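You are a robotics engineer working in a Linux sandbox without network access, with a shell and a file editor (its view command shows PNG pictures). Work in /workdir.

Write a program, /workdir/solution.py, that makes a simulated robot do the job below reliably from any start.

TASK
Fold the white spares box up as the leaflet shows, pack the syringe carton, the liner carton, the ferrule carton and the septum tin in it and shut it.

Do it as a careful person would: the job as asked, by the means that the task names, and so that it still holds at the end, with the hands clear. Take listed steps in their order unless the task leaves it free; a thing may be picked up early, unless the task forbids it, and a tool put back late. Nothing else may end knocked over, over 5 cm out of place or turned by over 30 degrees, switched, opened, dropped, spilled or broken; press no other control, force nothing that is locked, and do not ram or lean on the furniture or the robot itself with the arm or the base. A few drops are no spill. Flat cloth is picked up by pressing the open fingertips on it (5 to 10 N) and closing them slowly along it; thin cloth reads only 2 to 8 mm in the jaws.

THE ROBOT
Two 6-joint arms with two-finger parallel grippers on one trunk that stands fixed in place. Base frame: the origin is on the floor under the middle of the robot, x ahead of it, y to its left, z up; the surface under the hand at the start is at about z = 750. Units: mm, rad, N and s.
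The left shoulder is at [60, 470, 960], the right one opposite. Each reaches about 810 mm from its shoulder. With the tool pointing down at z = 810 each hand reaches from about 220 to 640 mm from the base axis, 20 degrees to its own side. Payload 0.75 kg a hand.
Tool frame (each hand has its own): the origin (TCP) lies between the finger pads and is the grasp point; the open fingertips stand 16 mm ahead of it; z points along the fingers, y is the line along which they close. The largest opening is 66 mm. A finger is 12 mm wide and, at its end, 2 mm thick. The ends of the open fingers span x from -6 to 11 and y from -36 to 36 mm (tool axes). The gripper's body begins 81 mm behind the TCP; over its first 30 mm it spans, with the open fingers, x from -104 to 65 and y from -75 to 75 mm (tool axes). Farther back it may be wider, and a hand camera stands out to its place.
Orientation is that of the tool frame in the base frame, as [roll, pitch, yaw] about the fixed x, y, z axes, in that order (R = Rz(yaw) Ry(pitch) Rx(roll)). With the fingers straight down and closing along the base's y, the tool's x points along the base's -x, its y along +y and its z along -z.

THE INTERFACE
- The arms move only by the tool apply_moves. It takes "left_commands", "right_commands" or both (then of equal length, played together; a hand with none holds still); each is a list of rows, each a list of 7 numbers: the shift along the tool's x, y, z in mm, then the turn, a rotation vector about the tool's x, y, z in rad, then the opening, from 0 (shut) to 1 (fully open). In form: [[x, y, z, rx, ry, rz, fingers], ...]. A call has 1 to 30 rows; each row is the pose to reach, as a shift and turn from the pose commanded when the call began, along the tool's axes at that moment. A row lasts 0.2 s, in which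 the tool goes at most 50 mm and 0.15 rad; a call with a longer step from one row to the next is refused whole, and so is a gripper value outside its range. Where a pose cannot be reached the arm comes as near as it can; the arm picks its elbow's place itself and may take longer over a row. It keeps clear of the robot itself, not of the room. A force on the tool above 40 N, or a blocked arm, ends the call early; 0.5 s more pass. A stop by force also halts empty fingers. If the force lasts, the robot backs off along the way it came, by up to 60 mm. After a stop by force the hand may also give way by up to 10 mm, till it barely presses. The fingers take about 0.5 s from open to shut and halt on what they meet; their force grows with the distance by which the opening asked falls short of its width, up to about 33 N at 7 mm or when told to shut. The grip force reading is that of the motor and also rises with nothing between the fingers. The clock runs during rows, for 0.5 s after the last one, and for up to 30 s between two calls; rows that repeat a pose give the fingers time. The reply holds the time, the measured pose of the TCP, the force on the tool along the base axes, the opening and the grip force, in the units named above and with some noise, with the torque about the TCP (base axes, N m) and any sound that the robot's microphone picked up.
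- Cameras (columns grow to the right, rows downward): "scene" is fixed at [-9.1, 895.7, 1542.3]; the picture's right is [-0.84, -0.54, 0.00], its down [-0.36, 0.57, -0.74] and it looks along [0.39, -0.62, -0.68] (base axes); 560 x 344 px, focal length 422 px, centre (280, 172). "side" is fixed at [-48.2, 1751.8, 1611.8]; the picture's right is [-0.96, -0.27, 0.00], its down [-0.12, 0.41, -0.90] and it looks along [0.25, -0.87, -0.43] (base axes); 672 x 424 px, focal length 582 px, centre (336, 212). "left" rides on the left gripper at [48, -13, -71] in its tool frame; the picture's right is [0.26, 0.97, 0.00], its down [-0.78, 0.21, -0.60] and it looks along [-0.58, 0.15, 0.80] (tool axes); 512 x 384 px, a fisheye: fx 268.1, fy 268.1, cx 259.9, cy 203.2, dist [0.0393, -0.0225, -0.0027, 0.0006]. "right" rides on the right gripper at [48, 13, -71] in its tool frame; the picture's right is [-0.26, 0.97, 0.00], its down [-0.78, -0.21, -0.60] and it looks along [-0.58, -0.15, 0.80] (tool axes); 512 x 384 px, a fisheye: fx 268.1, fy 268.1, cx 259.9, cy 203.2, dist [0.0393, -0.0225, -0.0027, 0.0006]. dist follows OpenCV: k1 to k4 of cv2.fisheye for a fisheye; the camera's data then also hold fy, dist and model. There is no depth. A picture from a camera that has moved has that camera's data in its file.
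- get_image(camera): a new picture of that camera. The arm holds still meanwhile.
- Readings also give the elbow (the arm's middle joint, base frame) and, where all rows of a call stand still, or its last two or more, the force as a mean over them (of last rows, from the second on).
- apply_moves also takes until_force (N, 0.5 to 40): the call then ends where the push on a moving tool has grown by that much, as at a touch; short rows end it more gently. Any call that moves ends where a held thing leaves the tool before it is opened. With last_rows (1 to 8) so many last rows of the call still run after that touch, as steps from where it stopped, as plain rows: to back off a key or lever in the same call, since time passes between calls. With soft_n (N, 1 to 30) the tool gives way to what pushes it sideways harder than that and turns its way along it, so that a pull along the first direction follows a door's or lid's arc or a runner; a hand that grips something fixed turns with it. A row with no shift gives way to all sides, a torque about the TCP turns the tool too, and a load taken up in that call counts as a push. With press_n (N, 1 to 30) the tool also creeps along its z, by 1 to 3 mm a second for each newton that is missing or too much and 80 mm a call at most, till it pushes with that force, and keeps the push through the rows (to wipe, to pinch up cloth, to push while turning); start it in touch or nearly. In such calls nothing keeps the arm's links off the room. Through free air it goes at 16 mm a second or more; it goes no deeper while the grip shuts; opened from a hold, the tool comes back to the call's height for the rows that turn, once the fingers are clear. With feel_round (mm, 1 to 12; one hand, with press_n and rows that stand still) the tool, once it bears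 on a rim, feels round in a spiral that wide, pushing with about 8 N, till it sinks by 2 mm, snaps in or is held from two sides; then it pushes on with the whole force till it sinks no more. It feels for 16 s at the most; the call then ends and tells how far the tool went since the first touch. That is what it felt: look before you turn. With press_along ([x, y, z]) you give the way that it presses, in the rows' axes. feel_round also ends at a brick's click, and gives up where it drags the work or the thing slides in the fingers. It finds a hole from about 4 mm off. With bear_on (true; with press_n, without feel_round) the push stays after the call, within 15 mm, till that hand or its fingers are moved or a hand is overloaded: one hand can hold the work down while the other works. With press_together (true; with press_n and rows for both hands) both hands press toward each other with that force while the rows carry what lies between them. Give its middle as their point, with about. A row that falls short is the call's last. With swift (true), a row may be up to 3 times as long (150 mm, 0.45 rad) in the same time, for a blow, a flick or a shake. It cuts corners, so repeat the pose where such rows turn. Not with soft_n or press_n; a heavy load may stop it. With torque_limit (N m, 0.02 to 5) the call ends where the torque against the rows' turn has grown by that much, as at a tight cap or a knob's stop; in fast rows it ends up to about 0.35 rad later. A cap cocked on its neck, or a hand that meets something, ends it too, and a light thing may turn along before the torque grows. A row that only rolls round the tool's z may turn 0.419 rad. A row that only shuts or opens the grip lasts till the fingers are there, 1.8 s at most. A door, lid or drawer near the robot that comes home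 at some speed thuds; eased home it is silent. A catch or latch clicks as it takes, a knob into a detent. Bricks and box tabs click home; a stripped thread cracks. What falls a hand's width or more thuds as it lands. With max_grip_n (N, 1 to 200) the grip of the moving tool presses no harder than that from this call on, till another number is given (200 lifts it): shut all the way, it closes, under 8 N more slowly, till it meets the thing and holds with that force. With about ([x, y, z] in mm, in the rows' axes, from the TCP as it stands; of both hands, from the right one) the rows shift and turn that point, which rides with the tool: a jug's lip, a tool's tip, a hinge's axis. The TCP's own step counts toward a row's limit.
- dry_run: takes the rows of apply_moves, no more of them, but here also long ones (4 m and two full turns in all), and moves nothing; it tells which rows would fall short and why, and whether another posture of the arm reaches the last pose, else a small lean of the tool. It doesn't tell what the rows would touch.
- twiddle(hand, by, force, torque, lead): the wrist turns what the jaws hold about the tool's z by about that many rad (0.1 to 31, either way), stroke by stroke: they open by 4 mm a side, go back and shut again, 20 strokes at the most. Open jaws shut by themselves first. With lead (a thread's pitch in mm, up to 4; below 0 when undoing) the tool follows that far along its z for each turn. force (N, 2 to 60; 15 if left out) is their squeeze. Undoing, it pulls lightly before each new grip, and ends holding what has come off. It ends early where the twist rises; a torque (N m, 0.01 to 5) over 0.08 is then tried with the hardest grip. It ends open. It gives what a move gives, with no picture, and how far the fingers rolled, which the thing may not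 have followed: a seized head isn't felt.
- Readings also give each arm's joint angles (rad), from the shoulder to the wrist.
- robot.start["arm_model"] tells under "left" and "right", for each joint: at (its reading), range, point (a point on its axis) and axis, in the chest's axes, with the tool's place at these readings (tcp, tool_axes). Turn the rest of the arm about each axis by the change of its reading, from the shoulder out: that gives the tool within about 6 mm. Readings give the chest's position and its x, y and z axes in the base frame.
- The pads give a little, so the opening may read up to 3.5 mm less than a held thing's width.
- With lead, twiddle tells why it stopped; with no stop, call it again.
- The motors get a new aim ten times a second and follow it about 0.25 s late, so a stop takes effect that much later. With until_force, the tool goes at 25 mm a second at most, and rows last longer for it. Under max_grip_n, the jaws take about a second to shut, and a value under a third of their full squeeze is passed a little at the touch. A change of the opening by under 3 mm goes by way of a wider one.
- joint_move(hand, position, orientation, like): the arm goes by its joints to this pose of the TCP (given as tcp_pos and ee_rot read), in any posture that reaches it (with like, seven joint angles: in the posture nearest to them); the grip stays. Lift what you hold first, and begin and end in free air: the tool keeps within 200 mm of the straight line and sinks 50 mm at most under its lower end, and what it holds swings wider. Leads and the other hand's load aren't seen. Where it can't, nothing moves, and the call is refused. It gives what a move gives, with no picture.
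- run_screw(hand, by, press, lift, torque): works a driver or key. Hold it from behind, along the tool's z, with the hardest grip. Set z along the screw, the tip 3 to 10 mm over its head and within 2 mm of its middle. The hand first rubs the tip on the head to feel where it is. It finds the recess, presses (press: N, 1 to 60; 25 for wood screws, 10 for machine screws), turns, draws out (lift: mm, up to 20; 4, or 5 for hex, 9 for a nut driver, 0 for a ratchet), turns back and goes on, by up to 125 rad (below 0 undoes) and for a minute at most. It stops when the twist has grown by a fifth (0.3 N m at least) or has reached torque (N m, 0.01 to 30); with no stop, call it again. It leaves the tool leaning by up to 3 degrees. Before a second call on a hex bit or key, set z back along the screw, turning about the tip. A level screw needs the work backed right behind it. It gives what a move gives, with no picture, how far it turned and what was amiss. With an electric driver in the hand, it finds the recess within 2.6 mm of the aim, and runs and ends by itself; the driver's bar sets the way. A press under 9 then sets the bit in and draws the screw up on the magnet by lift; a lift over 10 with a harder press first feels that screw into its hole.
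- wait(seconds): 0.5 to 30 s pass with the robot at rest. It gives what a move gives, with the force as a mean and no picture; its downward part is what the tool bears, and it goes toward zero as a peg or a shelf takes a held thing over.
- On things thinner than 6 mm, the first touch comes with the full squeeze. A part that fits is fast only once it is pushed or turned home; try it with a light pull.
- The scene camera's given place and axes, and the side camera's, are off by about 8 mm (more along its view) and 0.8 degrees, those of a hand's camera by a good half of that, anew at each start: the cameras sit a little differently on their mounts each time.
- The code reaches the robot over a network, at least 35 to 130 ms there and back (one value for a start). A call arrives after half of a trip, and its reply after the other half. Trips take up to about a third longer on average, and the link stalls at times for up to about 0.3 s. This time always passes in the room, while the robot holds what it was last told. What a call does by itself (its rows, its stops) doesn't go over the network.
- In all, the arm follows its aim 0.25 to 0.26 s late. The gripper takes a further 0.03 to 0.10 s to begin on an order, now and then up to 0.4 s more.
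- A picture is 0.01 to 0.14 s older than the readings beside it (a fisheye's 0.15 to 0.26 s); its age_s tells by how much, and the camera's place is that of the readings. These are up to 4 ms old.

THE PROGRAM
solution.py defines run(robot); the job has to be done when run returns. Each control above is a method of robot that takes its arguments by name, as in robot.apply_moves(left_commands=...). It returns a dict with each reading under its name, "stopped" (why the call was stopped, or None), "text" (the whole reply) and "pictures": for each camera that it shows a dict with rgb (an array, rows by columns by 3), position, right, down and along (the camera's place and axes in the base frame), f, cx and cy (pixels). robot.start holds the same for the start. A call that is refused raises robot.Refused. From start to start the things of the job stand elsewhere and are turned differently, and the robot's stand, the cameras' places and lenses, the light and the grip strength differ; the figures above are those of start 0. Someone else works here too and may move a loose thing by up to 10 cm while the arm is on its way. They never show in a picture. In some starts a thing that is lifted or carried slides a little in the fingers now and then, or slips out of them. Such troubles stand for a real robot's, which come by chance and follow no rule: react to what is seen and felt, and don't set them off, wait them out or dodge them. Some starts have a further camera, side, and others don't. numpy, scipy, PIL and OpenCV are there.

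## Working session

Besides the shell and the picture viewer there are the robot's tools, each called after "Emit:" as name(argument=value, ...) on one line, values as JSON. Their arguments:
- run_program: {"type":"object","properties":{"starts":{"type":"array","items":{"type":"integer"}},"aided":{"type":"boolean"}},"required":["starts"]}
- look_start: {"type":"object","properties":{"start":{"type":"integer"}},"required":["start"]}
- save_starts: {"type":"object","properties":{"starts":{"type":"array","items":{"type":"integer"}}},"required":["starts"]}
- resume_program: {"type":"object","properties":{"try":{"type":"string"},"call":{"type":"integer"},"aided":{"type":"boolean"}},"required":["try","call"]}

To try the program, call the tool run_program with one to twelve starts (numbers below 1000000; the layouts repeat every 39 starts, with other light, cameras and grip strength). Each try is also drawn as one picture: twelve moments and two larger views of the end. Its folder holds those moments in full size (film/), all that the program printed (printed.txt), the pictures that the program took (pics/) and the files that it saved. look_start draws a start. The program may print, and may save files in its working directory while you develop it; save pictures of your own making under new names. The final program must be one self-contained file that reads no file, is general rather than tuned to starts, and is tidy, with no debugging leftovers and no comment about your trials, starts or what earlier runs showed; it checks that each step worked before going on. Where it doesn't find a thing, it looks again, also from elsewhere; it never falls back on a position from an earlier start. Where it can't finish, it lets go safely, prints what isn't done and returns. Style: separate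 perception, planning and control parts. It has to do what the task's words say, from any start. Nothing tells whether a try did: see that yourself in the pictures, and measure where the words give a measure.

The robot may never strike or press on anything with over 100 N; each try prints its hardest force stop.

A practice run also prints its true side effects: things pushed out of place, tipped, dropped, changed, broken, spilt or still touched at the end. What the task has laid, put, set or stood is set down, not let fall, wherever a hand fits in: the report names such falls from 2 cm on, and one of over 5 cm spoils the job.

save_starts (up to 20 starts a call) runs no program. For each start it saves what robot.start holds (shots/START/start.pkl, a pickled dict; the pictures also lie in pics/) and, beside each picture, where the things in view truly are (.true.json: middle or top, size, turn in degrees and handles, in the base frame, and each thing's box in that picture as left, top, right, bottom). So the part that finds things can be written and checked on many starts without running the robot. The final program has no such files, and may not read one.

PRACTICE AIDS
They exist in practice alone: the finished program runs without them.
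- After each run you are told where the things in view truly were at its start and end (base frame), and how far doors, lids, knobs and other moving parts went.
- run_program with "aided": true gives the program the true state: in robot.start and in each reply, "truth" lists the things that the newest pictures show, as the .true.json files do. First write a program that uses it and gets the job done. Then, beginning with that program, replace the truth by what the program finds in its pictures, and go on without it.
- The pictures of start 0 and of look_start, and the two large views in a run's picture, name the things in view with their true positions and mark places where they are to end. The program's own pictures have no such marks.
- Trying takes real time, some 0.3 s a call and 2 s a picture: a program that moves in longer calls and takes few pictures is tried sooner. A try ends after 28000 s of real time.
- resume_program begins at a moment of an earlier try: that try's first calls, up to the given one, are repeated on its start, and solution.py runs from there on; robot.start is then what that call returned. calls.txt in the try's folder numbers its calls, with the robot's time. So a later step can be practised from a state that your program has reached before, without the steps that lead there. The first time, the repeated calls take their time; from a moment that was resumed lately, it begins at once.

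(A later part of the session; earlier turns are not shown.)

Emit:
run_program(starts=[437,478,519,561,603,644,686,727,767,808,849,893], aided=false)

```text
start 437: the program ran to its end; ended at 1293 s after 649 calls; force stops 0; side effects: none; picture: runs/097_start437/film.png
truly, at the start (base frame, mm): white spares box middle [434.0, 267.0, 751.0], turned 9.0 degrees; syringe carton middle [551.0, -108.0, 764.0], turned -87.0 degrees; white spares box inside top [434.0, 269.0, 753.0], turned 9.0 degrees; liner carton middle [471.0, -99.0, 763.0], turned -92.0 degrees; ferrule carton middle [387.0, -68.0, 763.0], turned -85.0 degrees; septum tin middle [387.0, -155.0, 764.0], turned -89.0 degrees; white spares box left front ear middle [335.0, 141.0, 751.0], turned to -0.0 degrees (shut 90.0, open 0.0); white spares box front wall middle [452.0, 160.0, 751.0], turned to -0.0 degrees (shut 90.0, open 0.0); white spares box wall top middle [456.0, 131.0, 751.0], turned to -0.0 degrees (shut 90.0, open 0.0); white spares box left side middle [317.0, 247.0, 751.0], turned to 0.0 degrees (shut 90.0, open 0.0); white spares box inner wall middle [461.0, 102.0, 751.0], turned to -0.0 degrees (shut 90.0, open 0.0); grey picking tray middle [463.0, -109.0, 756.0], turned -89.0 degrees; white spares box right front ear middle [568.0, 180.0, 751.0], turned to -0.0 degrees (shut 90.0, open 0.0); white spares box left back ear middle [300.0, 354.0, 751.0], turned to 0.0 degrees (shut 90.0, open 0.0); white spares box right side middle [550.0, 286.0, 751.0], turned to 0.0 degrees (shut 90.0, open 0.0); white spares box back wall middle [416.0, 374.0, 751.0], turned to -0.0 degrees (shut 90.0, open 0.0)
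truly, at the end (base frame, mm): white spares box middle [400.0, 216.0, 751.0], turned -2.0 degrees; syringe carton middle [399.0, 186.0, 763.0], turned -3.0 degrees; white spares box inside top [400.0, 218.0, 753.0], turned -2.0 degrees; liner carton middle [372.0, 233.0, 762.0], turned -178.0 degrees; ferrule carton middle [408.0, 275.0, 762.0], turned 172.0 degrees; septum tin middle [451.0, 232.0, 763.0], turned -117.0 degrees; white spares box left front ear middle [335.0, 140.0, 778.0], turned to 89.6 degrees (shut 90.0, open 0.0); white spares box wall top middle [398.0, 138.0, 805.0], turned to 83.5 degrees (shut 90.0, open 0.0); white spares box front wall middle [397.0, 135.0, 778.0], turned to 89.5 degrees (shut 90.0, open 0.0); white spares box lid flap middle [398.0, 146.0, 784.0], turned to 87.7 degrees (shut 90.0, open 0.0); white spares box inner wall middle [398.0, 142.0, 779.0], turned to 95.7 degrees (shut 90.0, open 0.0); white spares box left lid wing middle [314.0, 223.0, 785.0], turned to 90.9 degrees (shut 90.0, open 0.0); white spares box left side middle [309.0, 220.0, 778.0], turned to 89.2 degrees (shut 90.0, open 0.0); white spares box lid middle [401.0, 223.0, 805.0], turned to 92.0 degrees (shut 90.0, open 0.0); white spares box right front ear middle [459.0, 136.0, 777.0], turned to 89.6 degrees (shut 90.0, open 0.0); microfibre cloth middle [362.0, -462.0, 753.0], its own corners [[264.0, -360.0, 753.0], [259.0, -554.0, 753.0], [454.0, -561.0, 753.0], [460.0, -366.0, 754.0]], 100% lying open
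truly, parts that move: white spares box left front ear turns from 90 (shut) to 0 (open) degrees: -0 at the start, -14.7 to 162.8 on the way, 89.6 at the end; white spares box front wall turns from 90 (shut) to 0 (open) degrees: -0 at the start, -0.1 to 90.8 on the way, 89.5 at the end; white spares box wall top turns from 90 (shut) to 0 (open) degrees: -0 at the start, -0.1 to 97 on the way, 83.5 at the end; white spares box left side turns from 90 (shut) to 0 (open) degrees: 0 at the start, 0 to 143.2 on the way, 89.2 at the end; white spares box inner wall turns from 90 (shut) to 0 (open) degrees: -0 at the start, -0.1 to 109.7 on the way, 95.7 at the end; white spares box right front ear turns from 90 (shut) to 0 (open) degrees: -0 at the start, -14.8 to 158.4 on the way, 89.6 at the end; white spares box left back ear turns from 90 (shut) to 0 (open) degrees: 0 at the start, -14.9 to 157.6 on the way, 89.5 at the end; white spares box right side turns from 90 (shut) to 0 (open) degrees: 0 at the start, 0 to 143.3 on the way, 91.4 at the end
Trying again to pack the septum tin: no hold on the septum tin
The box is folded, packed and shut.

start 478: the program ran to its end; ended at 1185 s after 563 calls; force stops 0; side effects: none; picture: runs/097_start478/film.png
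truly, at the start (base frame, mm): white spares box middle [393.0, 181.0, 751.0], turned -7.0 degrees; syringe carton middle [504.0, -148.0, 764.0], turned -99.0 degrees; white spares box inside top [393.0, 183.0, 753.0], turned -7.0 degrees; liner carton middle [428.0, -123.0, 763.0], turned -104.0 degrees; ferrule carton middle [351.0, -75.0, 763.0], turned -97.0 degrees; septum tin middle [335.0, -161.0, 764.0], turned -101.0 degrees; white spares box left front ear middle [263.0, 88.0, 751.0], turned to -0.0 degrees (shut 90.0, open 0.0); white spares box left side middle [276.0, 195.0, 751.0], turned to 0.0 degrees (shut 90.0, open 0.0); white spares box front wall middle [381.0, 74.0, 751.0], turned to -0.0 degrees (shut 90.0, open 0.0); white spares box wall top middle [377.0, 44.0, 751.0], turned to -0.0 degrees (shut 90.0, open 0.0); white spares box inner wall middle [374.0, 15.0, 751.0], turned to -0.0 degrees (shut 90.0, open 0.0); white spares box left back ear middle [288.0, 302.0, 751.0], turned to 0.0 degrees (shut 90.0, open 0.0); white spares box back wall middle [406.0, 289.0, 751.0], turned to -0.0 degrees (shut 90.0, open 0.0); white spares box right front ear middle [498.0, 61.0, 751.0], turned to -0.0 degrees (shut 90.0, open 0.0); white spares box right side middle [511.0, 168.0, 751.0], turned to 0.0 degrees (shut 90.0, open 0.0); grey picking tray middle [418.0, -131.0, 756.0], turned -101.0 degrees
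truly, at the end (base frame, mm): white spares box middle [373.0, 211.0, 751.0], turned -9.0 degrees; syringe carton middle [367.0, 179.0, 763.0], turned 170.0 degrees; white spares box inside top [373.0, 213.0, 753.0], turned -9.0 degrees; liner carton middle [346.0, 232.0, 762.0], turned 173.0 degrees; ferrule carton middle [392.0, 264.0, 762.0], turned -10.0 degrees; septum tin middle [425.0, 216.0, 763.0], turned 142.0 degrees; white spares box left front ear middle [299.0, 144.0, 777.0], turned to 89.6 degrees (shut 90.0, open 0.0); white spares box wall top middle [360.0, 134.0, 805.0], turned to 80.4 degrees (shut 90.0, open 0.0); white spares box front wall middle [359.0, 131.0, 778.0], turned to 89.5 degrees (shut 90.0, open 0.0); white spares box inner wall middle [361.0, 138.0, 780.0], turned to 98.7 degrees (shut 90.0, open 0.0); white spares box lid flap middle [361.0, 142.0, 777.0], turned to 85.7 degrees (shut 90.0, open 0.0); white spares box left side middle [283.0, 226.0, 778.0], turned to 91.4 degrees (shut 90.0, open 0.0); white spares box left lid wing middle [288.0, 230.0, 781.0], turned to 90.7 degrees (shut 90.0, open 0.0); white spares box lid middle [374.0, 218.0, 802.0], turned to 94.1 degrees (shut 90.0, open 0.0); white spares box right front ear middle [421.0, 124.0, 778.0], turned to 89.6 degrees (shut 90.0, open 0.0); white spares box left back ear middle [325.0, 298.0, 777.0], turned to 90.4 degrees (shut 90.0, open 0.0)
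truly, parts that move: white spares box left front ear turns from 90 (shut) to 0 (open) degrees: -0 at the start, -13.1 to 160.9 on the way, 89.6 at the end; white spares box left side turns from 90 (shut) to 0 (open) degrees: 0 at the start, 0 to 142.5 on the way, 91.4 at the end; white spares box front wall turns from 90 (shut) to 0 (open) degrees: -0 at the start, -0 to 92.6 on the way, 89.5 at the end; white spares box wall top turns from 90 (shut) to 0 (open) degrees: -0 at the start, -0.2 to 80.9 on the way, 80.4 at the end; white spares box inner wall turns from 90 (shut) to 0 (open) degrees: -0 at the start, -0 to 120.5 on the way, 98.7 at the end; white spares box left back ear turns from 90 (shut) to 0 (open) degrees: 0 at the start, -13.3 to 157.9 on the way, 90.4 at the end; white spares box back wall turns from 90 (shut) to 0 (open) degrees: -0 at the start, -2.1 to 90.6 on the way, 88 at the end; white spares box right front ear turns from 90 (shut) to 0 (open) degrees: -0 at the start, -12.4 to 158.4 on the way, 89.6 at the end
Trying again to pack the ferrule carton: no hold on the ferrule carton
The box is folded, packed and shut.

start 519: the program ran to its end; ended at 1207 s after 563 calls; force stops 0; side effects: none; picture: runs/097_start519/film.png
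truly, at the start (base frame, mm): white spares box middle [348.0, 249.0, 751.0], turned 2.0 degrees; syringe carton middle [449.0, -217.0, 764.0], turned -114.0 degrees; white spares box inside top [348.0, 251.0, 753.0], turned 2.0 degrees; liner carton middle [382.0, -173.0, 763.0], turned -119.0 degrees; ferrule carton middle [319.0, -108.0, 763.0], turned -112.0 degrees; septum tin middle [282.0, -187.0, 764.0], turned -116.0 degrees; white spares box front wall middle [353.0, 141.0, 751.0], turned to -0.0 degrees (shut 90.0, open 0.0); white spares box wall top middle [354.0, 111.0, 751.0], turned to -0.0 degrees (shut 90.0, open 0.0); white spares box inner wall middle [355.0, 82.0, 751.0], turned to -0.0 degrees (shut 90.0, open 0.0); white spares box right front ear middle [470.0, 146.0, 751.0], turned to -0.0 degrees (shut 90.0, open 0.0); white spares box right side middle [466.0, 254.0, 751.0], turned to 0.0 degrees (shut 90.0, open 0.0); white spares box left front ear middle [235.0, 137.0, 751.0], turned to -0.0 degrees (shut 90.0, open 0.0); grey picking tray middle [370.0, -179.0, 756.0], turned -116.0 degrees; white spares box left side middle [230.0, 245.0, 751.0], turned to 0.0 degrees (shut 90.0, open 0.0); vial cap middle [604.0, 150.0, 782.0], turned -90.0 degrees; vial cap middle [604.0, 107.0, 782.0], turned -90.0 degrees
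truly, at the end (base frame, mm): white spares box middle [373.0, 212.0, 751.0], turned -6.0 degrees; syringe carton middle [369.0, 179.0, 763.0], turned 173.0 degrees; white spares box inside top [373.0, 214.0, 753.0], turned -6.0 degrees; liner carton middle [344.0, 229.0, 762.0], turned -4.0 degrees; ferrule carton middle [381.0, 266.0, 762.0], turned -5.0 degrees; septum tin middle [426.0, 219.0, 763.0], turned 67.0 degrees; white spares box left front ear middle [302.0, 141.0, 778.0], turned to 89.6 degrees (shut 90.0, open 0.0); white spares box wall top middle [364.0, 134.0, 805.0], turned to 81.2 degrees (shut 90.0, open 0.0); white spares box front wall middle [364.0, 131.0, 778.0], turned to 89.5 degrees (shut 90.0, open 0.0); white spares box inner wall middle [365.0, 138.0, 779.0], turned to 98.0 degrees (shut 90.0, open 0.0); white spares box lid flap middle [365.0, 142.0, 776.0], turned to 86.5 degrees (shut 90.0, open 0.0); white spares box left side middle [282.0, 222.0, 778.0], turned to 89.6 degrees (shut 90.0, open 0.0); white spares box left lid wing middle [287.0, 225.0, 781.0], turned to 90.6 degrees (shut 90.0, open 0.0); white spares box lid middle [374.0, 218.0, 801.0], turned to 93.5 degrees (shut 90.0, open 0.0); white spares box right front ear middle [426.0, 127.0, 778.0], turned to 89.6 degrees (shut 90.0, open 0.0); white spares box left back ear middle [320.0, 297.0, 778.0], turned to 89.5 degrees (shut 90.0, open 0.0)
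truly, parts that move: white spares box front wall turns from 90 (shut) to 0 (open) degrees: -0 at the start, -0 to 93.4 on the way, 89.5 at the end; white spares box wall top turns from 90 (shut) to 0 (open) degrees: -0 at the start, -0.1 to 81.5 on the way, 81.2 at the end; white spares box inner wall turns from 90 (shut) to 0 (open) degrees: -0 at the start, -0 to 119.8 on the way, 98 at the end; white spares box right front ear turns from 90 (shut) to 0 (open) degrees: -0 at the start, -16.7 to 162 on the way, 89.6 at the end; white spares box right side turns from 90 (shut) to 0 (open) degrees: 0 at the start, 0 to 143.9 on the way, 89.6 at the end; white spares box left front ear turns from 90 (shut) to 0 (open) degrees: -0 at the start, -9.3 to 158 on the way, 89.6 at the end; white spares box left side turns from 90 (shut) to 0 (open) degrees: 0 at the start, 0 to 140.7 on the way, 89.6 at the end; white spares box back wall turns from 90 (shut) to 0 (open) degrees: -0 at the start, -0.9 to 90.6 on the way, 88.8 at the end
The box is folded, packed and shut.

start 561: the program ran to its end; ended at 1290 s after 598 calls; force stops 1, the hardest at 47 N; side effects: none; picture: runs/097_start561/film.png
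truly, at the start (base frame, mm): white spares box middle [431.0, 269.0, 751.0], turned -7.0 degrees; syringe carton middle [397.0, -201.0, 764.0], turned 144.0 degrees; white spares box inside top [431.0, 271.0, 753.0], turned -7.0 degrees; liner carton middle [454.0, -144.0, 763.0], turned 139.0 degrees; ferrule carton middle [531.0, -98.0, 763.0], turned 146.0 degrees; septum tin middle [462.0, -44.0, 764.0], turned 142.0 degrees; grey picking tray middle [451.0, -132.0, 756.0], turned 142.0 degrees; white spares box left front ear middle [301.0, 176.0, 751.0], turned to -0.0 degrees (shut 90.0, open 0.0); white spares box front wall middle [418.0, 162.0, 751.0], turned to -0.0 degrees (shut 90.0, open 0.0); white spares box left side middle [313.0, 283.0, 751.0], turned to 0.0 degrees (shut 90.0, open 0.0); white spares box wall top middle [415.0, 132.0, 751.0], turned to -0.0 degrees (shut 90.0, open 0.0); white spares box inner wall middle [411.0, 103.0, 751.0], turned to -0.0 degrees (shut 90.0, open 0.0); white spares box left back ear middle [326.0, 390.0, 751.0], turned to 0.0 degrees (shut 90.0, open 0.0); white spares box right front ear middle [535.0, 149.0, 751.0], turned to -0.0 degrees (shut 90.0, open 0.0); white spares box back wall middle [443.0, 377.0, 751.0], turned to -0.0 degrees (shut 90.0, open 0.0); white spares box right side middle [548.0, 255.0, 751.0], turned to 0.0 degrees (shut 90.0, open 0.0)
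truly, at the end (base frame, mm): white spares box middle [394.0, 220.0, 751.0], turned -3.0 degrees; syringe carton middle [394.0, 187.0, 763.0], turned 177.0 degrees; white spares box inside top [394.0, 221.0, 753.0], turned -3.0 degrees; liner carton middle [364.0, 238.0, 762.0], turned 0.0 degrees; ferrule carton middle [395.0, 275.0, 762.0], turned -2.0 degrees; septum tin middle [447.0, 239.0, 763.0], turned -113.0 degrees; white spares box left front ear middle [327.0, 145.0, 778.0], turned to 89.6 degrees (shut 90.0, open 0.0); white spares box wall top middle [389.0, 141.0, 805.0], turned to 84.1 degrees (shut 90.0, open 0.0); white spares box front wall middle [389.0, 138.0, 778.0], turned to 89.5 degrees (shut 90.0, open 0.0); white spares box inner wall middle [390.0, 145.0, 779.0], turned to 95.1 degrees (shut 90.0, open 0.0); white spares box lid flap middle [390.0, 149.0, 776.0], turned to 86.2 degrees (shut 90.0, open 0.0); white spares box left side middle [302.0, 225.0, 778.0], turned to 89.6 degrees (shut 90.0, open 0.0); white spares box left lid wing middle [307.0, 228.0, 781.0], turned to 90.6 degrees (shut 90.0, open 0.0); white spares box lid middle [394.0, 226.0, 801.0], turned to 93.7 degrees (shut 90.0, open 0.0); white spares box right front ear middle [452.0, 138.0, 778.0], turned to 89.6 degrees (shut 90.0, open 0.0); white spares box left back ear middle [336.0, 301.0, 778.0], turned to 89.7 degrees (shut 90.0, open 0.0)
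truly, parts that move: white spares box left front ear turns from 90 (shut) to 0 (open) degrees: -0 at the start, -13.4 to 155.2 on the way, 89.6 at the end; white spares box front wall turns from 90 (shut) to 0 (open) degrees: -0 at the start, -0 to 95.1 on the way, 89.5 at the end; white spares box left side turns from 90 (shut) to 0 (open) degrees: 0 at the start, 0 to 142.6 on the way, 89.6 at the end; white spares box wall top turns from 90 (shut) to 0 (open) degrees: -0 at the start, -0.1 to 84.3 on the way, 84.1 at the end; white spares box inner wall turns from 90 (shut) to 0 (open) degrees: -0 at the start, -0 to 110 on the way, 95.1 at the end; white spares box left back ear turns from 90 (shut) to 0 (open) degrees: 0 at the start, -13.6 to 159.7 on the way, 89.7 at the end; white spares box right front ear turns from 90 (shut) to 0 (open) degrees: -0 at the start, -6.5 to 157.9 on the way, 89.6 at the end; white spares box back wall turns from 90 (shut) to 0 (open) degrees: -0 at the start, -0.6 to 90.6 on the way, 88.7 at the end
Trying again to lock the front wall: stopped in row 3 (left hand): the force on the tool passed its limit at 47 N (the readings are from after the stop); the commanded pose is now the measured one
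Trying again to pack the ferrule carton: no hold on the ferrule carton
The box is folded, packed and shut.

start 603: the program ran to its end; ended at 1233 s after 558 calls; force stops 0; side effects: none; picture: runs/097_start603/film.png
truly, at the start (base frame, mm): white spares box middle [346.0, 263.0, 751.0], turned 9.0 degrees; syringe carton middle [328.0, -70.0, 764.0], turned 52.0 degrees; white spares box inside top [345.0, 264.0, 753.0], turned 9.0 degrees; liner carton middle [382.0, -129.0, 763.0], turned 47.0 degrees; ferrule carton middle [426.0, -208.0, 763.0], turned 54.0 degrees; septum tin middle [482.0, -142.0, 764.0], turned 50.0 degrees; grey picking tray middle [395.0, -127.0, 756.0], turned 50.0 degrees; white spares box front wall middle [362.0, 156.0, 751.0], turned to -0.0 degrees (shut 90.0, open 0.0); white spares box wall top middle [367.0, 126.0, 751.0], turned to -0.0 degrees (shut 90.0, open 0.0); white spares box left front ear middle [245.0, 139.0, 751.0], turned to -0.0 degrees (shut 90.0, open 0.0); white spares box inner wall middle [371.0, 97.0, 751.0], turned to -0.0 degrees (shut 90.0, open 0.0); white spares box left side middle [229.0, 245.0, 751.0], turned to 0.0 degrees (shut 90.0, open 0.0); headspace cap middle [605.0, -14.0, 821.0], turned -90.0 degrees; lab beaker middle [615.0, -100.0, 797.0], turned -90.0 degrees; white spares box right front ear middle [479.0, 174.0, 751.0], turned to -0.0 degrees (shut 90.0, open 0.0); headspace cap middle [613.0, 38.0, 821.0], turned -90.0 degrees
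truly, at the end (base frame, mm): white spares box middle [395.0, 206.0, 751.0], turned -6.0 degrees; syringe carton middle [391.0, 171.0, 763.0], turned 175.0 degrees; white spares box inside top [395.0, 207.0, 753.0], turned -6.0 degrees; liner carton middle [367.0, 220.0, 762.0], turned 174.0 degrees; ferrule carton middle [404.0, 263.0, 762.0], turned 174.0 degrees; septum tin middle [449.0, 219.0, 763.0], turned 90.0 degrees; white spares box left front ear middle [325.0, 134.0, 778.0], turned to 89.6 degrees (shut 90.0, open 0.0); white spares box wall top middle [387.0, 127.0, 805.0], turned to 80.4 degrees (shut 90.0, open 0.0); white spares box front wall middle [387.0, 124.0, 778.0], turned to 89.5 degrees (shut 90.0, open 0.0); white spares box inner wall middle [388.0, 131.0, 780.0], turned to 98.7 degrees (shut 90.0, open 0.0); white spares box lid flap middle [388.0, 135.0, 777.0], turned to 86.5 degrees (shut 90.0, open 0.0); white spares box left side middle [304.0, 215.0, 778.0], turned to 89.5 degrees (shut 90.0, open 0.0); white spares box left lid wing middle [309.0, 218.0, 781.0], turned to 90.8 degrees (shut 90.0, open 0.0); white spares box lid middle [396.0, 212.0, 802.0], turned to 93.4 degrees (shut 90.0, open 0.0); white spares box right front ear middle [450.0, 122.0, 778.0], turned to 89.6 degrees (shut 90.0, open 0.0); microfibre cloth middle [313.0, -462.0, 753.0], its own corners [[214.0, -360.0, 753.0], [209.0, -554.0, 753.0], [405.0, -561.0, 753.0], [410.0, -366.0, 754.0]], 100% lying open
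truly, parts that move: white spares box front wall turns from 90 (shut) to 0 (open) degrees: -0 at the start, -0 to 92.6 on the way, 89.5 at the end; white spares box wall top turns from 90 (shut) to 0 (open) degrees: -0 at the start, -0 to 80.8 on the way, 80.4 at the end; white spares box left front ear turns from 90 (shut) to 0 (open) degrees: -0 at the start, -17.1 to 161.7 on the way, 89.6 at the end; white spares box inner wall turns from 90 (shut) to 0 (open) degrees: -0 at the start, -0 to 119.7 on the way, 98.7 at the end; white spares box left side turns from 90 (shut) to 0 (open) degrees: 0 at the start, 0 to 144.1 on the way, 89.5 at the end; white spares box right front ear turns from 90 (shut) to 0 (open) degrees: -0 at the start, -10.8 to 158.9 on the way, 89.6 at the end; white spares box back wall turns from 90 (shut) to 0 (open) degrees: -0 at the start, -1.7 to 90.6 on the way, 88.7 at the end; white spares box right side turns from 90 (shut) to 0 (open) degrees: 0 at the start, 0 to 141.4 on the way, 89.6 at the end
The box is folded, packed and shut.

start 644: the program ran to its end; ended at 1042 s after 479 calls; force stops 1, the hardest at 40 N; side effects: none; picture: runs/097_start644/film.png
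truly, at the start (base frame, mm): white spares box middle [379.0, 278.0, 751.0], turned 6.0 degrees; syringe carton middle [375.0, -210.0, 764.0], turned 171.0 degrees; white spares box inside top [379.0, 280.0, 753.0], turned 6.0 degrees; liner carton middle [400.0, -133.0, 763.0], turned 166.0 degrees; ferrule carton middle [447.0, -57.0, 763.0], turned 173.0 degrees; septum tin middle [362.0, -41.0, 764.0], turned 169.0 degrees; grey picking tray middle [392.0, -124.0, 756.0], turned 169.0 degrees; white spares box left front ear middle [273.0, 159.0, 751.0], turned to -0.0 degrees (shut 90.0, open 0.0); white spares box front wall middle [391.0, 170.0, 751.0], turned to -0.0 degrees (shut 90.0, open 0.0); white spares box wall top middle [394.0, 141.0, 751.0], turned to -0.0 degrees (shut 90.0, open 0.0); white spares box left side middle [262.0, 266.0, 751.0], turned to 0.0 degrees (shut 90.0, open 0.0); white spares box inner wall middle [397.0, 111.0, 751.0], turned to -0.0 degrees (shut 90.0, open 0.0); headspace cap middle [605.0, -14.0, 821.0], turned -90.0 degrees; lab beaker middle [615.0, -100.0, 797.0], turned -90.0 degrees; headspace vial middle [605.0, -14.0, 787.0], turned -90.0 degrees; headspace cap middle [613.0, 38.0, 821.0], turned -90.0 degrees
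truly, at the end (base frame, mm): white spares box middle [381.0, 223.0, 751.0], turned -12.0 degrees; syringe carton middle [373.0, 192.0, 763.0], turned 168.0 degrees; white spares box inside top [381.0, 225.0, 753.0], turned -12.0 degrees; liner carton middle [353.0, 245.0, 762.0], turned 171.0 degrees; ferrule carton middle [397.0, 279.0, 762.0], turned -13.0 degrees; septum tin middle [431.0, 231.0, 763.0], turned -1.0 degrees; white spares box left front ear middle [304.0, 159.0, 778.0], turned to 89.6 degrees (shut 90.0, open 0.0); white spares box wall top middle [365.0, 146.0, 805.0], turned to 79.9 degrees (shut 90.0, open 0.0); white spares box front wall middle [364.0, 143.0, 778.0], turned to 89.6 degrees (shut 90.0, open 0.0); white spares box inner wall middle [366.0, 150.0, 780.0], turned to 99.2 degrees (shut 90.0, open 0.0); white spares box lid flap middle [367.0, 154.0, 776.0], turned to 87.5 degrees (shut 90.0, open 0.0); white spares box left side middle [291.0, 242.0, 778.0], turned to 89.5 degrees (shut 90.0, open 0.0); white spares box left lid wing middle [297.0, 243.0, 781.0], turned to 92.2 degrees (shut 90.0, open 0.0); white spares box lid middle [382.0, 228.0, 801.0], turned to 92.7 degrees (shut 90.0, open 0.0); white spares box right front ear middle [426.0, 134.0, 778.0], turned to 89.6 degrees (shut 90.0, open 0.0); microfibre cloth middle [313.0, -462.0, 753.0], its own corners [[214.0, -360.0, 753.0], [209.0, -554.0, 753.0], [405.0, -561.0, 753.0], [410.0, -366.0, 754.0]], 100% lying open
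truly, parts that move: white spares box left front ear turns from 90 (shut) to 0 (open) degrees: -0 at the start, -15.7 to 151.9 on the way, 89.6 at the end; white spares box front wall turns from 90 (shut) to 0 (open) degrees: -0 at the start, -0 to 93.9 on the way, 89.6 at the end; white spares box wall top turns from 90 (shut) to 0 (open) degrees: -0 at the start, -0 to 80.1 on the way, 79.9 at the end; white spares box left side turns from 90 (shut) to 0 (open) degrees: 0 at the start, 0 to 143.6 on the way, 89.5 at the end; white spares box inner wall turns from 90 (shut) to 0 (open) degrees: -0 at the start, -0 to 110.7 on the way, 99.2 at the end; white spares box back wall turns from 90 (shut) to 0 (open) degrees: -0 at the start, -1 to 90.6 on the way, 89.8 at the end; white spares box right side turns from 90 (shut) to 0 (open) degrees: 0 at the start, 0 to 141.4 on the way, 89.5 at the end; white spares box right back ear turns from 90 (shut) to 0 (open) degrees: 0 at the start, -11 to 159.5 on the way, 89.6 at the end
Trying again to lock the front wall: stopped in row 2 (left hand): the force on the tool passed its limit at 40 N (the readings are from after the stop); the commanded pose is now the measured one
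The box is folded, packed and shut.

start 686: the program ran to its end; ended at 1090 s after 512 calls; force stops 0; side effects: none; picture: runs/097_start686/film.png
truly, at the start (base frame, mm): white spares box middle [445.0, 290.0, 751.0], turned -1.0 degrees; syringe carton middle [453.0, -227.0, 764.0], turned 177.0 degrees; white spares box inside top [445.0, 291.0, 753.0], turned -1.0 degrees; liner carton middle [470.0, -148.0, 763.0], turned 172.0 degrees; ferrule carton middle [510.0, -67.0, 763.0], turned 179.0 degrees; septum tin middle [423.0, -59.0, 764.0], turned 175.0 degrees; grey picking tray middle [461.0, -139.0, 756.0], turned 175.0 degrees; headspace cap middle [655.0, -14.0, 821.0], turned -90.0 degrees; white spares box left front ear middle [325.0, 185.0, 751.0], turned to -0.0 degrees (shut 90.0, open 0.0); lab beaker middle [665.0, -100.0, 797.0], turned -90.0 degrees; white spares box inner wall middle [441.0, 122.0, 751.0], turned to -0.0 degrees (shut 90.0, open 0.0); headspace vial middle [655.0, -14.0, 787.0], turned -90.0 degrees; headspace cap middle [663.0, 38.0, 821.0], turned -90.0 degrees; white spares box wall top middle [442.0, 152.0, 751.0], turned to -0.0 degrees (shut 90.0, open 0.0); white spares box front wall middle [443.0, 181.0, 751.0], turned to -0.0 degrees (shut 90.0, open 0.0); white spares box left side middle [327.0, 292.0, 751.0], turned to 0.0 degrees (shut 90.0, open 0.0)
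truly, at the end (base frame, mm): white spares box middle [384.0, 232.0, 751.0], turned -12.0 degrees; syringe carton middle [374.0, 198.0, 763.0], turned 168.0 degrees; white spares box inside top [385.0, 234.0, 753.0], turned -12.0 degrees; liner carton middle [359.0, 250.0, 762.0], turned -8.0 degrees; ferrule carton middle [395.0, 290.0, 762.0], turned -13.0 degrees; septum tin middle [442.0, 244.0, 763.0], turned -95.0 degrees; white spares box left front ear middle [307.0, 168.0, 778.0], turned to 89.6 degrees (shut 90.0, open 0.0); white spares box wall top middle [368.0, 155.0, 805.0], turned to 83.6 degrees (shut 90.0, open 0.0); white spares box lid flap middle [370.0, 163.0, 785.0], turned to 88.0 degrees (shut 90.0, open 0.0); white spares box front wall middle [367.0, 152.0, 778.0], turned to 89.5 degrees (shut 90.0, open 0.0); white spares box inner wall middle [369.0, 159.0, 779.0], turned to 95.6 degrees (shut 90.0, open 0.0); white spares box left lid wing middle [301.0, 253.0, 785.0], turned to 92.0 degrees (shut 90.0, open 0.0); white spares box left side middle [295.0, 251.0, 778.0], turned to 89.8 degrees (shut 90.0, open 0.0); white spares box lid middle [386.0, 239.0, 806.0], turned to 91.6 degrees (shut 90.0, open 0.0); white spares box right front ear middle [429.0, 142.0, 778.0], turned to 89.6 degrees (shut 90.0, open 0.0); microfibre cloth middle [362.0, -462.0, 753.0], its own corners [[264.0, -360.0, 753.0], [259.0, -554.0, 753.0], [454.0, -561.0, 753.0], [460.0, -366.0, 754.0]], 100% lying open
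truly, parts that move: white spares box left front ear turns from 90 (shut) to 0 (open) degrees: -0 at the start, -16.7 to 160.7 on the way, 89.6 at the end; white spares box inner wall turns from 90 (shut) to 0 (open) degrees: -0 at the start, -0 to 107.8 on the way, 95.6 at the end; white spares box wall top turns from 90 (shut) to 0 (open) degrees: -0 at the start, -0.1 to 91.7 on the way, 83.6 at the end; white spares box front wall turns from 90 (shut) to 0 (open) degrees: -0 at the start, -0 to 91.3 on the way, 89.5 at the end; white spares box left side turns from 90 (shut) to 0 (open) degrees: 0 at the start, 0 to 143.9 on the way, 89.8 at the end; white spares box left back ear turns from 90 (shut) to 0 (open) degrees: 0 at the start, -17 to 158.9 on the way, 89.5 at the end; white spares box back wall turns from 90 (shut) to 0 (open) degrees: -0 at the start, -1 to 90.6 on the way, 87.5 at the end; white spares box right back ear turns from 90 (shut) to 0 (open) degrees: 0 at the start, -15.5 to 159.6 on the way, 89.4 at the end
The box is folded, packed and shut.

start 727: the program ran to its end; ended at 1137 s after 532 calls; force stops 0; side effects: none; picture: runs/097_start727/film.png
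truly, at the start (base frame, mm): white spares box middle [348.0, 224.0, 751.0], turned -13.0 degrees; syringe carton middle [358.0, -74.0, 764.0], turned -8.0 degrees; white spares box inside top [349.0, 226.0, 753.0], turned -13.0 degrees; liner carton middle [334.0, -151.0, 763.0], turned -13.0 degrees; ferrule carton middle [288.0, -228.0, 763.0], turned -6.0 degrees; septum tin middle [374.0, -243.0, 764.0], turned -10.0 degrees; white spares box front wall middle [323.0, 119.0, 751.0], turned to -0.0 degrees (shut 90.0, open 0.0); white spares box wall top middle [316.0, 90.0, 751.0], turned to -0.0 degrees (shut 90.0, open 0.0); white spares box inner wall middle [309.0, 61.0, 751.0], turned to -0.0 degrees (shut 90.0, open 0.0); white spares box left front ear middle [208.0, 147.0, 751.0], turned to -0.0 degrees (shut 90.0, open 0.0); white spares box right front ear middle [438.0, 92.0, 751.0], turned to -0.0 degrees (shut 90.0, open 0.0); white spares box left side middle [233.0, 251.0, 751.0], turned to 0.0 degrees (shut 90.0, open 0.0); grey picking tray middle [342.0, -160.0, 756.0], turned -10.0 degrees; white spares box right side middle [463.0, 197.0, 751.0], turned to 0.0 degrees (shut 90.0, open 0.0); white spares box back wall middle [373.0, 329.0, 751.0], turned to -0.0 degrees (shut 90.0, open 0.0); white spares box left back ear middle [258.0, 356.0, 751.0], turned to 0.0 degrees (shut 90.0, open 0.0)
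truly, at the end (base frame, mm): white spares box middle [363.0, 196.0, 751.0], turned -8.0 degrees; syringe carton middle [359.0, 161.0, 763.0], turned -11.0 degrees; white spares box inside top [363.0, 198.0, 753.0], turned -8.0 degrees; liner carton middle [334.0, 215.0, 762.0], turned -9.0 degrees; ferrule carton middle [373.0, 251.0, 762.0], turned -9.0 degrees; septum tin middle [414.0, 204.0, 763.0], turned 143.0 degrees; white spares box left front ear middle [290.0, 127.0, 778.0], turned to 89.6 degrees (shut 90.0, open 0.0); white spares box wall top middle [352.0, 118.0, 805.0], turned to 80.2 degrees (shut 90.0, open 0.0); white spares box front wall middle [351.0, 115.0, 778.0], turned to 89.5 degrees (shut 90.0, open 0.0); white spares box inner wall middle [352.0, 122.0, 780.0], turned to 98.9 degrees (shut 90.0, open 0.0); white spares box lid flap middle [353.0, 126.0, 778.0], turned to 86.7 degrees (shut 90.0, open 0.0); white spares box left side middle [272.0, 209.0, 778.0], turned to 89.5 degrees (shut 90.0, open 0.0); white spares box left lid wing middle [277.0, 212.0, 782.0], turned to 90.7 degrees (shut 90.0, open 0.0); white spares box lid middle [364.0, 202.0, 802.0], turned to 93.2 degrees (shut 90.0, open 0.0); white spares box right front ear middle [413.0, 110.0, 778.0], turned to 89.6 degrees (shut 90.0, open 0.0); white spares box left back ear middle [312.0, 282.0, 778.0], turned to 90.1 degrees (shut 90.0, open 0.0)
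truly, parts that move: white spares box front wall turns from 90 (shut) to 0 (open) degrees: -0 at the start, -0 to 91.9 on the way, 89.5 at the end; white spares box wall top turns from 90 (shut) to 0 (open) degrees: -0 at the start, -0.1 to 80.9 on the way, 80.2 at the end; white spares box inner wall turns from 90 (shut) to 0 (open) degrees: -0 at the start, -0 to 112.4 on the way, 98.9 at the end; white spares box left front ear turns from 90 (shut) to 0 (open) degrees: -0 at the start, -13.6 to 161.4 on the way, 89.6 at the end; white spares box right front ear turns from 90 (shut) to 0 (open) degrees: -0 at the start, -16.2 to 160.4 on the way, 89.6 at the end; white spares box left side turns from 90 (shut) to 0 (open) degrees: 0 at the start, 0 to 142.7 on the way, 89.5 at the end; white spares box right side turns from 90 (shut) to 0 (open) degrees: 0 at the start, 0 to 143.7 on the way, 89.5 at the end; white spares box back wall turns from 90 (shut) to 0 (open) degrees: -0 at the start, -0.7 to 90.6 on the way, 88.5 at the end
Trying again to pack the septum tin: no hold on the septum tin
The box is folded, packed and shut.

start 767: the program ran to its end; ended at 1274 s after 595 calls; force stops 0; side effects: none; picture: runs/097_start767/film.png
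truly, at the start (base frame, mm): white spares box middle [415.0, 230.0, 751.0], turned -12.0 degrees; syringe carton middle [395.0, -202.0, 764.0], turned -173.0 degrees; white spares box inside top [415.0, 232.0, 753.0], turned -12.0 degrees; liner carton middle [399.0, -121.0, 763.0], turned -178.0 degrees; ferrule carton middle [423.0, -35.0, 763.0], turned -171.0 degrees; septum tin middle [337.0, -42.0, 764.0], turned -175.0 degrees; grey picking tray middle [388.0, -114.0, 756.0], turned -175.0 degrees; white spares box inner wall middle [379.0, 67.0, 751.0], turned to -0.0 degrees (shut 90.0, open 0.0); headspace cap middle [655.0, -64.0, 821.0], turned -90.0 degrees; white spares box wall top middle [385.0, 95.0, 751.0], turned to -0.0 degrees (shut 90.0, open 0.0); lab beaker middle [665.0, -150.0, 797.0], turned -90.0 degrees; headspace vial middle [655.0, -64.0, 787.0], turned -90.0 degrees; headspace cap middle [663.0, -12.0, 821.0], turned -90.0 degrees; white spares box left front ear middle [276.0, 151.0, 751.0], turned to -0.0 degrees (shut 90.0, open 0.0); white spares box front wall middle [391.0, 124.0, 751.0], turned to -0.0 degrees (shut 90.0, open 0.0); white spares box right front ear middle [507.0, 100.0, 751.0], turned to -0.0 degrees (shut 90.0, open 0.0)
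truly, at the end (base frame, mm): white spares box middle [401.0, 226.0, 751.0], turned -3.0 degrees; syringe carton middle [403.0, 229.0, 782.0], turned -2.0 degrees; white spares box inside top [401.0, 228.0, 753.0], turned -3.0 degrees; liner carton middle [375.0, 213.0, 762.0], turned 179.0 degrees; ferrule carton middle [398.0, 284.0, 762.0], turned -3.0 degrees; septum tin middle [445.0, 243.0, 763.0], turned 102.0 degrees; white spares box left front ear middle [336.0, 151.0, 777.0], turned to 89.6 degrees (shut 90.0, open 0.0); white spares box wall top middle [398.0, 148.0, 805.0], turned to 80.1 degrees (shut 90.0, open 0.0); white spares box front wall middle [397.0, 144.0, 778.0], turned to 89.6 degrees (shut 90.0, open 0.0); white spares box inner wall middle [398.0, 151.0, 780.0], turned to 99.0 degrees (shut 90.0, open 0.0); white spares box lid flap middle [398.0, 156.0, 779.0], turned to 86.7 degrees (shut 90.0, open 0.0); white spares box left side middle [310.0, 230.0, 778.0], turned to 91.4 degrees (shut 90.0, open 0.0); white spares box left lid wing middle [314.0, 234.0, 782.0], turned to 89.4 degrees (shut 90.0, open 0.0); white spares box lid middle [401.0, 233.0, 803.0], turned to 93.2 degrees (shut 90.0, open 0.0); white spares box right front ear middle [460.0, 145.0, 778.0], turned to 89.6 degrees (shut 90.0, open 0.0); white spares box left back ear middle [343.0, 306.0, 777.0], turned to 92.0 degrees (shut 90.0, open 0.0)
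truly, parts that move: white spares box inner wall turns from 90 (shut) to 0 (open) degrees: -0 at the start, -0 to 116.5 on the way, 99 at the end; white spares box wall top turns from 90 (shut) to 0 (open) degrees: -0 at the start, -0.2 to 80.6 on the way, 80.1 at the end; white spares box left front ear turns from 90 (shut) to 0 (open) degrees: -0 at the start, -12.1 to 160.1 on the way, 89.6 at the end; white spares box front wall turns from 90 (shut) to 0 (open) degrees: -0 at the start, -0.1 to 92.5 on the way, 89.6 at the end; white spares box right front ear turns from 90 (shut) to 0 (open) degrees: -0 at the start, -15.8 to 157.4 on the way, 89.6 at the end; white spares box back wall turns from 90 (shut) to 0 (open) degrees: -0 at the start, -2 to 90.6 on the way, 88 at the end; white spares box left back ear turns from 90 (shut) to 0 (open) degrees: 0 at the start, -12.3 to 160.1 on the way, 92 at the end; white spares box left side turns from 90 (shut) to 0 (open) degrees: 0 at the start, 0 to 142 on the way, 91.4 at the end
The box is folded, packed and shut.

start 808: the program ran to its end; ended at 1217 s after 569 calls; force stops 2, the hardest at 45 N; side effects: none; picture: runs/097_start808/film.png
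truly, at the start (base frame, mm): white spares box middle [381.0, 252.0, 751.0], turned 12.0 degrees; syringe carton middle [329.0, -93.0, 764.0], turned 50.0 degrees; white spares box inside top [380.0, 254.0, 753.0], turned 12.0 degrees; liner carton middle [382.0, -154.0, 763.0], turned 45.0 degrees; ferrule carton middle [423.0, -234.0, 763.0], turned 52.0 degrees; septum tin middle [481.0, -169.0, 764.0], turned 48.0 degrees; white spares box left front ear middle [289.0, 122.0, 751.0], turned to -0.0 degrees (shut 90.0, open 0.0); white spares box front wall middle [404.0, 146.0, 751.0], turned to -0.0 degrees (shut 90.0, open 0.0); white spares box wall top middle [410.0, 117.0, 751.0], turned to -0.0 degrees (shut 90.0, open 0.0); white spares box inner wall middle [417.0, 88.0, 751.0], turned to -0.0 degrees (shut 90.0, open 0.0); white spares box left side middle [265.0, 227.0, 751.0], turned to 0.0 degrees (shut 90.0, open 0.0); white spares box right front ear middle [519.0, 172.0, 751.0], turned to -0.0 degrees (shut 90.0, open 0.0); white spares box left back ear middle [242.0, 332.0, 751.0], turned to 0.0 degrees (shut 90.0, open 0.0); white spares box right side middle [496.0, 277.0, 751.0], turned to 0.0 degrees (shut 90.0, open 0.0); white spares box back wall middle [357.0, 358.0, 751.0], turned to -0.0 degrees (shut 90.0, open 0.0); headspace cap middle [605.0, 40.0, 821.0], turned -90.0 degrees
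truly, at the end (base frame, mm): white spares box middle [386.0, 215.0, 751.0], turned -4.0 degrees; syringe carton middle [379.0, 176.0, 763.0], turned -4.0 degrees; white spares box inside top [386.0, 217.0, 753.0], turned -4.0 degrees; liner carton middle [357.0, 226.0, 762.0], turned 175.0 degrees; ferrule carton middle [392.0, 265.0, 762.0], turned 176.0 degrees; septum tin middle [436.0, 226.0, 763.0], turned -25.0 degrees; white spares box left front ear middle [317.0, 142.0, 778.0], turned to 89.6 degrees (shut 90.0, open 0.0); white spares box wall top middle [379.0, 137.0, 805.0], turned to 82.1 degrees (shut 90.0, open 0.0); white spares box front wall middle [379.0, 133.0, 778.0], turned to 89.5 degrees (shut 90.0, open 0.0); white spares box inner wall middle [380.0, 140.0, 779.0], turned to 97.0 degrees (shut 90.0, open 0.0); white spares box lid flap middle [380.0, 144.0, 777.0], turned to 86.9 degrees (shut 90.0, open 0.0); white spares box left side middle [294.0, 222.0, 778.0], turned to 89.5 degrees (shut 90.0, open 0.0); white spares box left lid wing middle [300.0, 225.0, 781.0], turned to 92.5 degrees (shut 90.0, open 0.0); white spares box lid middle [386.0, 221.0, 802.0], turned to 93.1 degrees (shut 90.0, open 0.0); white spares box right front ear middle [442.0, 132.0, 778.0], turned to 89.6 degrees (shut 90.0, open 0.0); white spares box left back ear middle [330.0, 298.0, 778.0], turned to 89.5 degrees (shut 90.0, open 0.0)
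truly, parts that move: white spares box left front ear turns from 90 (shut) to 0 (open) degrees: -0 at the start, -13.9 to 160.6 on the way, 89.6 at the end; white spares box front wall turns from 90 (shut) to 0 (open) degrees: -0 at the start, -0 to 94.3 on the way, 89.5 at the end; white spares box wall top turns from 90 (shut) to 0 (open) degrees: -0 at the start, -0.1 to 85.2 on the way, 82.1 at the end; white spares box inner wall turns from 90 (shut) to 0 (open) degrees: -0 at the start, -0 to 110 on the way, 97 at the end; white spares box left side turns from 90 (shut) to 0 (open) degrees: 0 at the start, 0 to 142.9 on the way, 89.5 at the end; white spares box right front ear turns from 90 (shut) to 0 (open) degrees: -0 at the start, -12.4 to 160.4 on the way, 89.6 at the end; white spares box left back ear turns from 90 (shut) to 0 (open) degrees: 0 at the start, -14.1 to 158 on the way, 89.5 at the end; white spares box right side turns from 90 (shut) to 0 (open) degrees: 0 at the start, 0 to 142.2 on the way, 89.5 at the end
Trying again to lock the front wall: stopped in row 3 (left hand): the force on the tool passed its limit at 45 N (the readings are from after the stop); the commanded pose is now the measured one
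Trying again to lock the front wall: stopped in row 4 (left hand): the force on the tool passed its limit at 40 N (the readings are from after the stop); the commanded pose is now the measured one
The box is folded, packed and shut.

start 849: the program ran to its end; ended at 1064 s after 478 calls; force stops 0; side effects: none; picture: runs/097_start849/film.png
truly, at the start (base frame, mm): white spares box middle [377.0, 207.0, 751.0], turned -10.0 degrees; syringe carton middle [473.0, -141.0, 764.0], turned -91.0 degrees; white spares box inside top [377.0, 209.0, 753.0], turned -10.0 degrees; liner carton middle [393.0, -127.0, 763.0], turned -96.0 degrees; ferrule carton middle [311.0, -91.0, 763.0], turned -89.0 degrees; septum tin middle [307.0, -178.0, 764.0], turned -93.0 degrees; grey picking tray middle [385.0, -136.0, 756.0], turned -93.0 degrees; white spares box front wall middle [358.0, 101.0, 751.0], turned to -0.0 degrees (shut 90.0, open 0.0); white spares box wall top middle [353.0, 71.0, 751.0], turned to -0.0 degrees (shut 90.0, open 0.0); white spares box inner wall middle [348.0, 42.0, 751.0], turned to -0.0 degrees (shut 90.0, open 0.0); white spares box left front ear middle [242.0, 121.0, 751.0], turned to -0.0 degrees (shut 90.0, open 0.0); white spares box left side middle [260.0, 228.0, 751.0], turned to 0.0 degrees (shut 90.0, open 0.0); white spares box right front ear middle [475.0, 81.0, 751.0], turned to -0.0 degrees (shut 90.0, open 0.0); headspace cap middle [605.0, -114.0, 821.0], turned -90.0 degrees; white spares box right side middle [493.0, 187.0, 751.0], turned to 0.0 degrees (shut 90.0, open 0.0); lab beaker middle [615.0, -200.0, 797.0], turned -90.0 degrees
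truly, at the end (base frame, mm): white spares box middle [380.0, 221.0, 751.0], turned -9.0 degrees; syringe carton middle [375.0, 190.0, 763.0], turned 171.0 degrees; white spares box inside top [380.0, 223.0, 753.0], turned -9.0 degrees; liner carton middle [353.0, 247.0, 762.0], turned -6.0 degrees; ferrule carton middle [388.0, 283.0, 762.0], turned 170.0 degrees; septum tin middle [430.0, 230.0, 763.0], turned 96.0 degrees; white spares box left front ear middle [305.0, 154.0, 778.0], turned to 89.6 degrees (shut 90.0, open 0.0); white spares box wall top middle [367.0, 144.0, 805.0], turned to 79.6 degrees (shut 90.0, open 0.0); white spares box front wall middle [366.0, 141.0, 778.0], turned to 89.6 degrees (shut 90.0, open 0.0); white spares box lid flap middle [368.0, 152.0, 783.0], turned to 87.4 degrees (shut 90.0, open 0.0); white spares box inner wall middle [367.0, 148.0, 780.0], turned to 99.5 degrees (shut 90.0, open 0.0); white spares box left lid wing middle [295.0, 239.0, 784.0], turned to 92.5 degrees (shut 90.0, open 0.0); white spares box left side middle [289.0, 237.0, 778.0], turned to 89.8 degrees (shut 90.0, open 0.0); white spares box lid middle [381.0, 229.0, 805.0], turned to 92.3 degrees (shut 90.0, open 0.0); white spares box right front ear middle [428.0, 134.0, 778.0], turned to 89.6 degrees (shut 90.0, open 0.0); white spares box left back ear middle [331.0, 309.0, 778.0], turned to 89.5 degrees (shut 90.0, open 0.0)
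truly, parts that move: white spares box front wall turns from 90 (shut) to 0 (open) degrees: -0 at the start, -0 to 92.5 on the way, 89.6 at the end; white spares box wall top turns from 90 (shut) to 0 (open) degrees: -0 at the start, -0.2 to 80.7 on the way, 79.6 at the end; white spares box inner wall turns from 90 (shut) to 0 (open) degrees: -0 at the start, -0.1 to 114.9 on the way, 99.5 at the end; white spares box left front ear turns from 90 (shut) to 0 (open) degrees: -0 at the start, -14.5 to 159.1 on the way, 89.6 at the end; white spares box left side turns from 90 (shut) to 0 (open) degrees: 0 at the start, 0 to 143.1 on the way, 89.8 at the end; white spares box right front ear turns from 90 (shut) to 0 (open) degrees: -0 at the start, -16.5 to 157.1 on the way, 89.6 at the end; white spares box right side turns from 90 (shut) to 0 (open) degrees: 0 at the start, 0 to 143.8 on the way, 89.3 at the end; white spares box back wall turns from 90 (shut) to 0 (open) degrees: -0 at the start, -1.2 to 90.6 on the way, 87.6 at the end
The box is folded, packed and shut.

start 893: the program ran to its end; ended at 1187 s after 573 calls; force stops 0; side effects: none; picture: runs/097_start893/film.png
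truly, at the start (base frame, mm): white spares box middle [484.0, 242.0, 751.0], turned 11.0 degrees; syringe carton middle [434.0, -262.0, 764.0], turned 159.0 degrees; white spares box inside top [483.0, 244.0, 753.0], turned 11.0 degrees; liner carton middle [474.0, -192.0, 763.0], turned 154.0 degrees; ferrule carton middle [536.0, -127.0, 763.0], turned 161.0 degrees; septum tin middle [456.0, -93.0, 764.0], turned 157.0 degrees; white spares box left side middle [368.0, 220.0, 751.0], turned to 0.0 degrees (shut 90.0, open 0.0); white spares box left front ear middle [388.0, 114.0, 751.0], turned to -0.0 degrees (shut 90.0, open 0.0); white spares box front wall middle [504.0, 136.0, 751.0], turned to -0.0 degrees (shut 90.0, open 0.0); grey picking tray middle [468.0, -181.0, 756.0], turned 157.0 degrees; white spares box wall top middle [510.0, 107.0, 751.0], turned to -0.0 degrees (shut 90.0, open 0.0); white spares box left back ear middle [348.0, 325.0, 751.0], turned to 0.0 degrees (shut 90.0, open 0.0); white spares box inner wall middle [515.0, 78.0, 751.0], turned to -0.0 degrees (shut 90.0, open 0.0); white spares box back wall middle [463.0, 349.0, 751.0], turned to -0.0 degrees (shut 90.0, open 0.0); white spares box right side middle [600.0, 265.0, 751.0], turned to 0.0 degrees (shut 90.0, open 0.0); white spares box right front ear middle [620.0, 159.0, 751.0], turned to -0.0 degrees (shut 90.0, open 0.0)
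truly, at the end (base frame, mm): white spares box middle [410.0, 219.0, 751.0], turned -6.0 degrees; syringe carton middle [406.0, 185.0, 763.0], turned 172.0 degrees; white spares box inside top [410.0, 221.0, 753.0], turned -6.0 degrees; liner carton middle [379.0, 235.0, 762.0], turned 176.0 degrees; ferrule carton middle [419.0, 277.0, 762.0], turned 170.0 degrees; septum tin middle [464.0, 228.0, 763.0], turned -103.0 degrees; white spares box left front ear middle [339.0, 148.0, 778.0], turned to 89.6 degrees (shut 90.0, open 0.0); white spares box wall top middle [402.0, 141.0, 805.0], turned to 80.9 degrees (shut 90.0, open 0.0); white spares box front wall middle [401.0, 138.0, 778.0], turned to 89.5 degrees (shut 90.0, open 0.0); white spares box inner wall middle [402.0, 145.0, 779.0], turned to 98.3 degrees (shut 90.0, open 0.0); white spares box lid flap middle [402.0, 148.0, 778.0], turned to 88.5 degrees (shut 90.0, open 0.0); white spares box left lid wing middle [325.0, 231.0, 782.0], turned to 92.7 degrees (shut 90.0, open 0.0); white spares box left side middle [319.0, 229.0, 778.0], turned to 89.4 degrees (shut 90.0, open 0.0); white spares box lid middle [411.0, 224.0, 802.0], turned to 91.7 degrees (shut 90.0, open 0.0); white spares box right front ear middle [464.0, 134.0, 778.0], turned to 89.6 degrees (shut 90.0, open 0.0); white spares box left back ear middle [356.0, 304.0, 778.0], turned to 89.6 degrees (shut 90.0, open 0.0)
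truly, parts that move: white spares box left side turns from 90 (shut) to 0 (open) degrees: 0 at the start, 0 to 143.2 on the way, 89.4 at the end; white spares box left front ear turns from 90 (shut) to 0 (open) degrees: -0 at the start, -14.6 to 158.1 on the way, 89.6 at the end; white spares box front wall turns from 90 (shut) to 0 (open) degrees: -0 at the start, -0 to 93.9 on the way, 89.5 at the end; white spares box wall top turns from 90 (shut) to 0 (open) degrees: -0 at the start, -0.1 to 81.3 on the way, 80.9 at the end; white spares box left back ear turns from 90 (shut) to 0 (open) degrees: 0 at the start, -14.8 to 159.4 on the way, 89.6 at the end; white spares box inner wall turns from 90 (shut) to 0 (open) degrees: -0 at the start, -0 to 109.2 on the way, 98.3 at the end; white spares box back wall turns from 90 (shut) to 0 (open) degrees: -0 at the start, -1.4 to 90.6 on the way, 89.9 at the end; white spares box right side turns from 90 (shut) to 0 (open) degrees: 0 at the start, 0 to 139.1 on the way, 89.4 at the end
Trying again to fold a side up: no hold on side_l
The box is folded, packed and shut.
```

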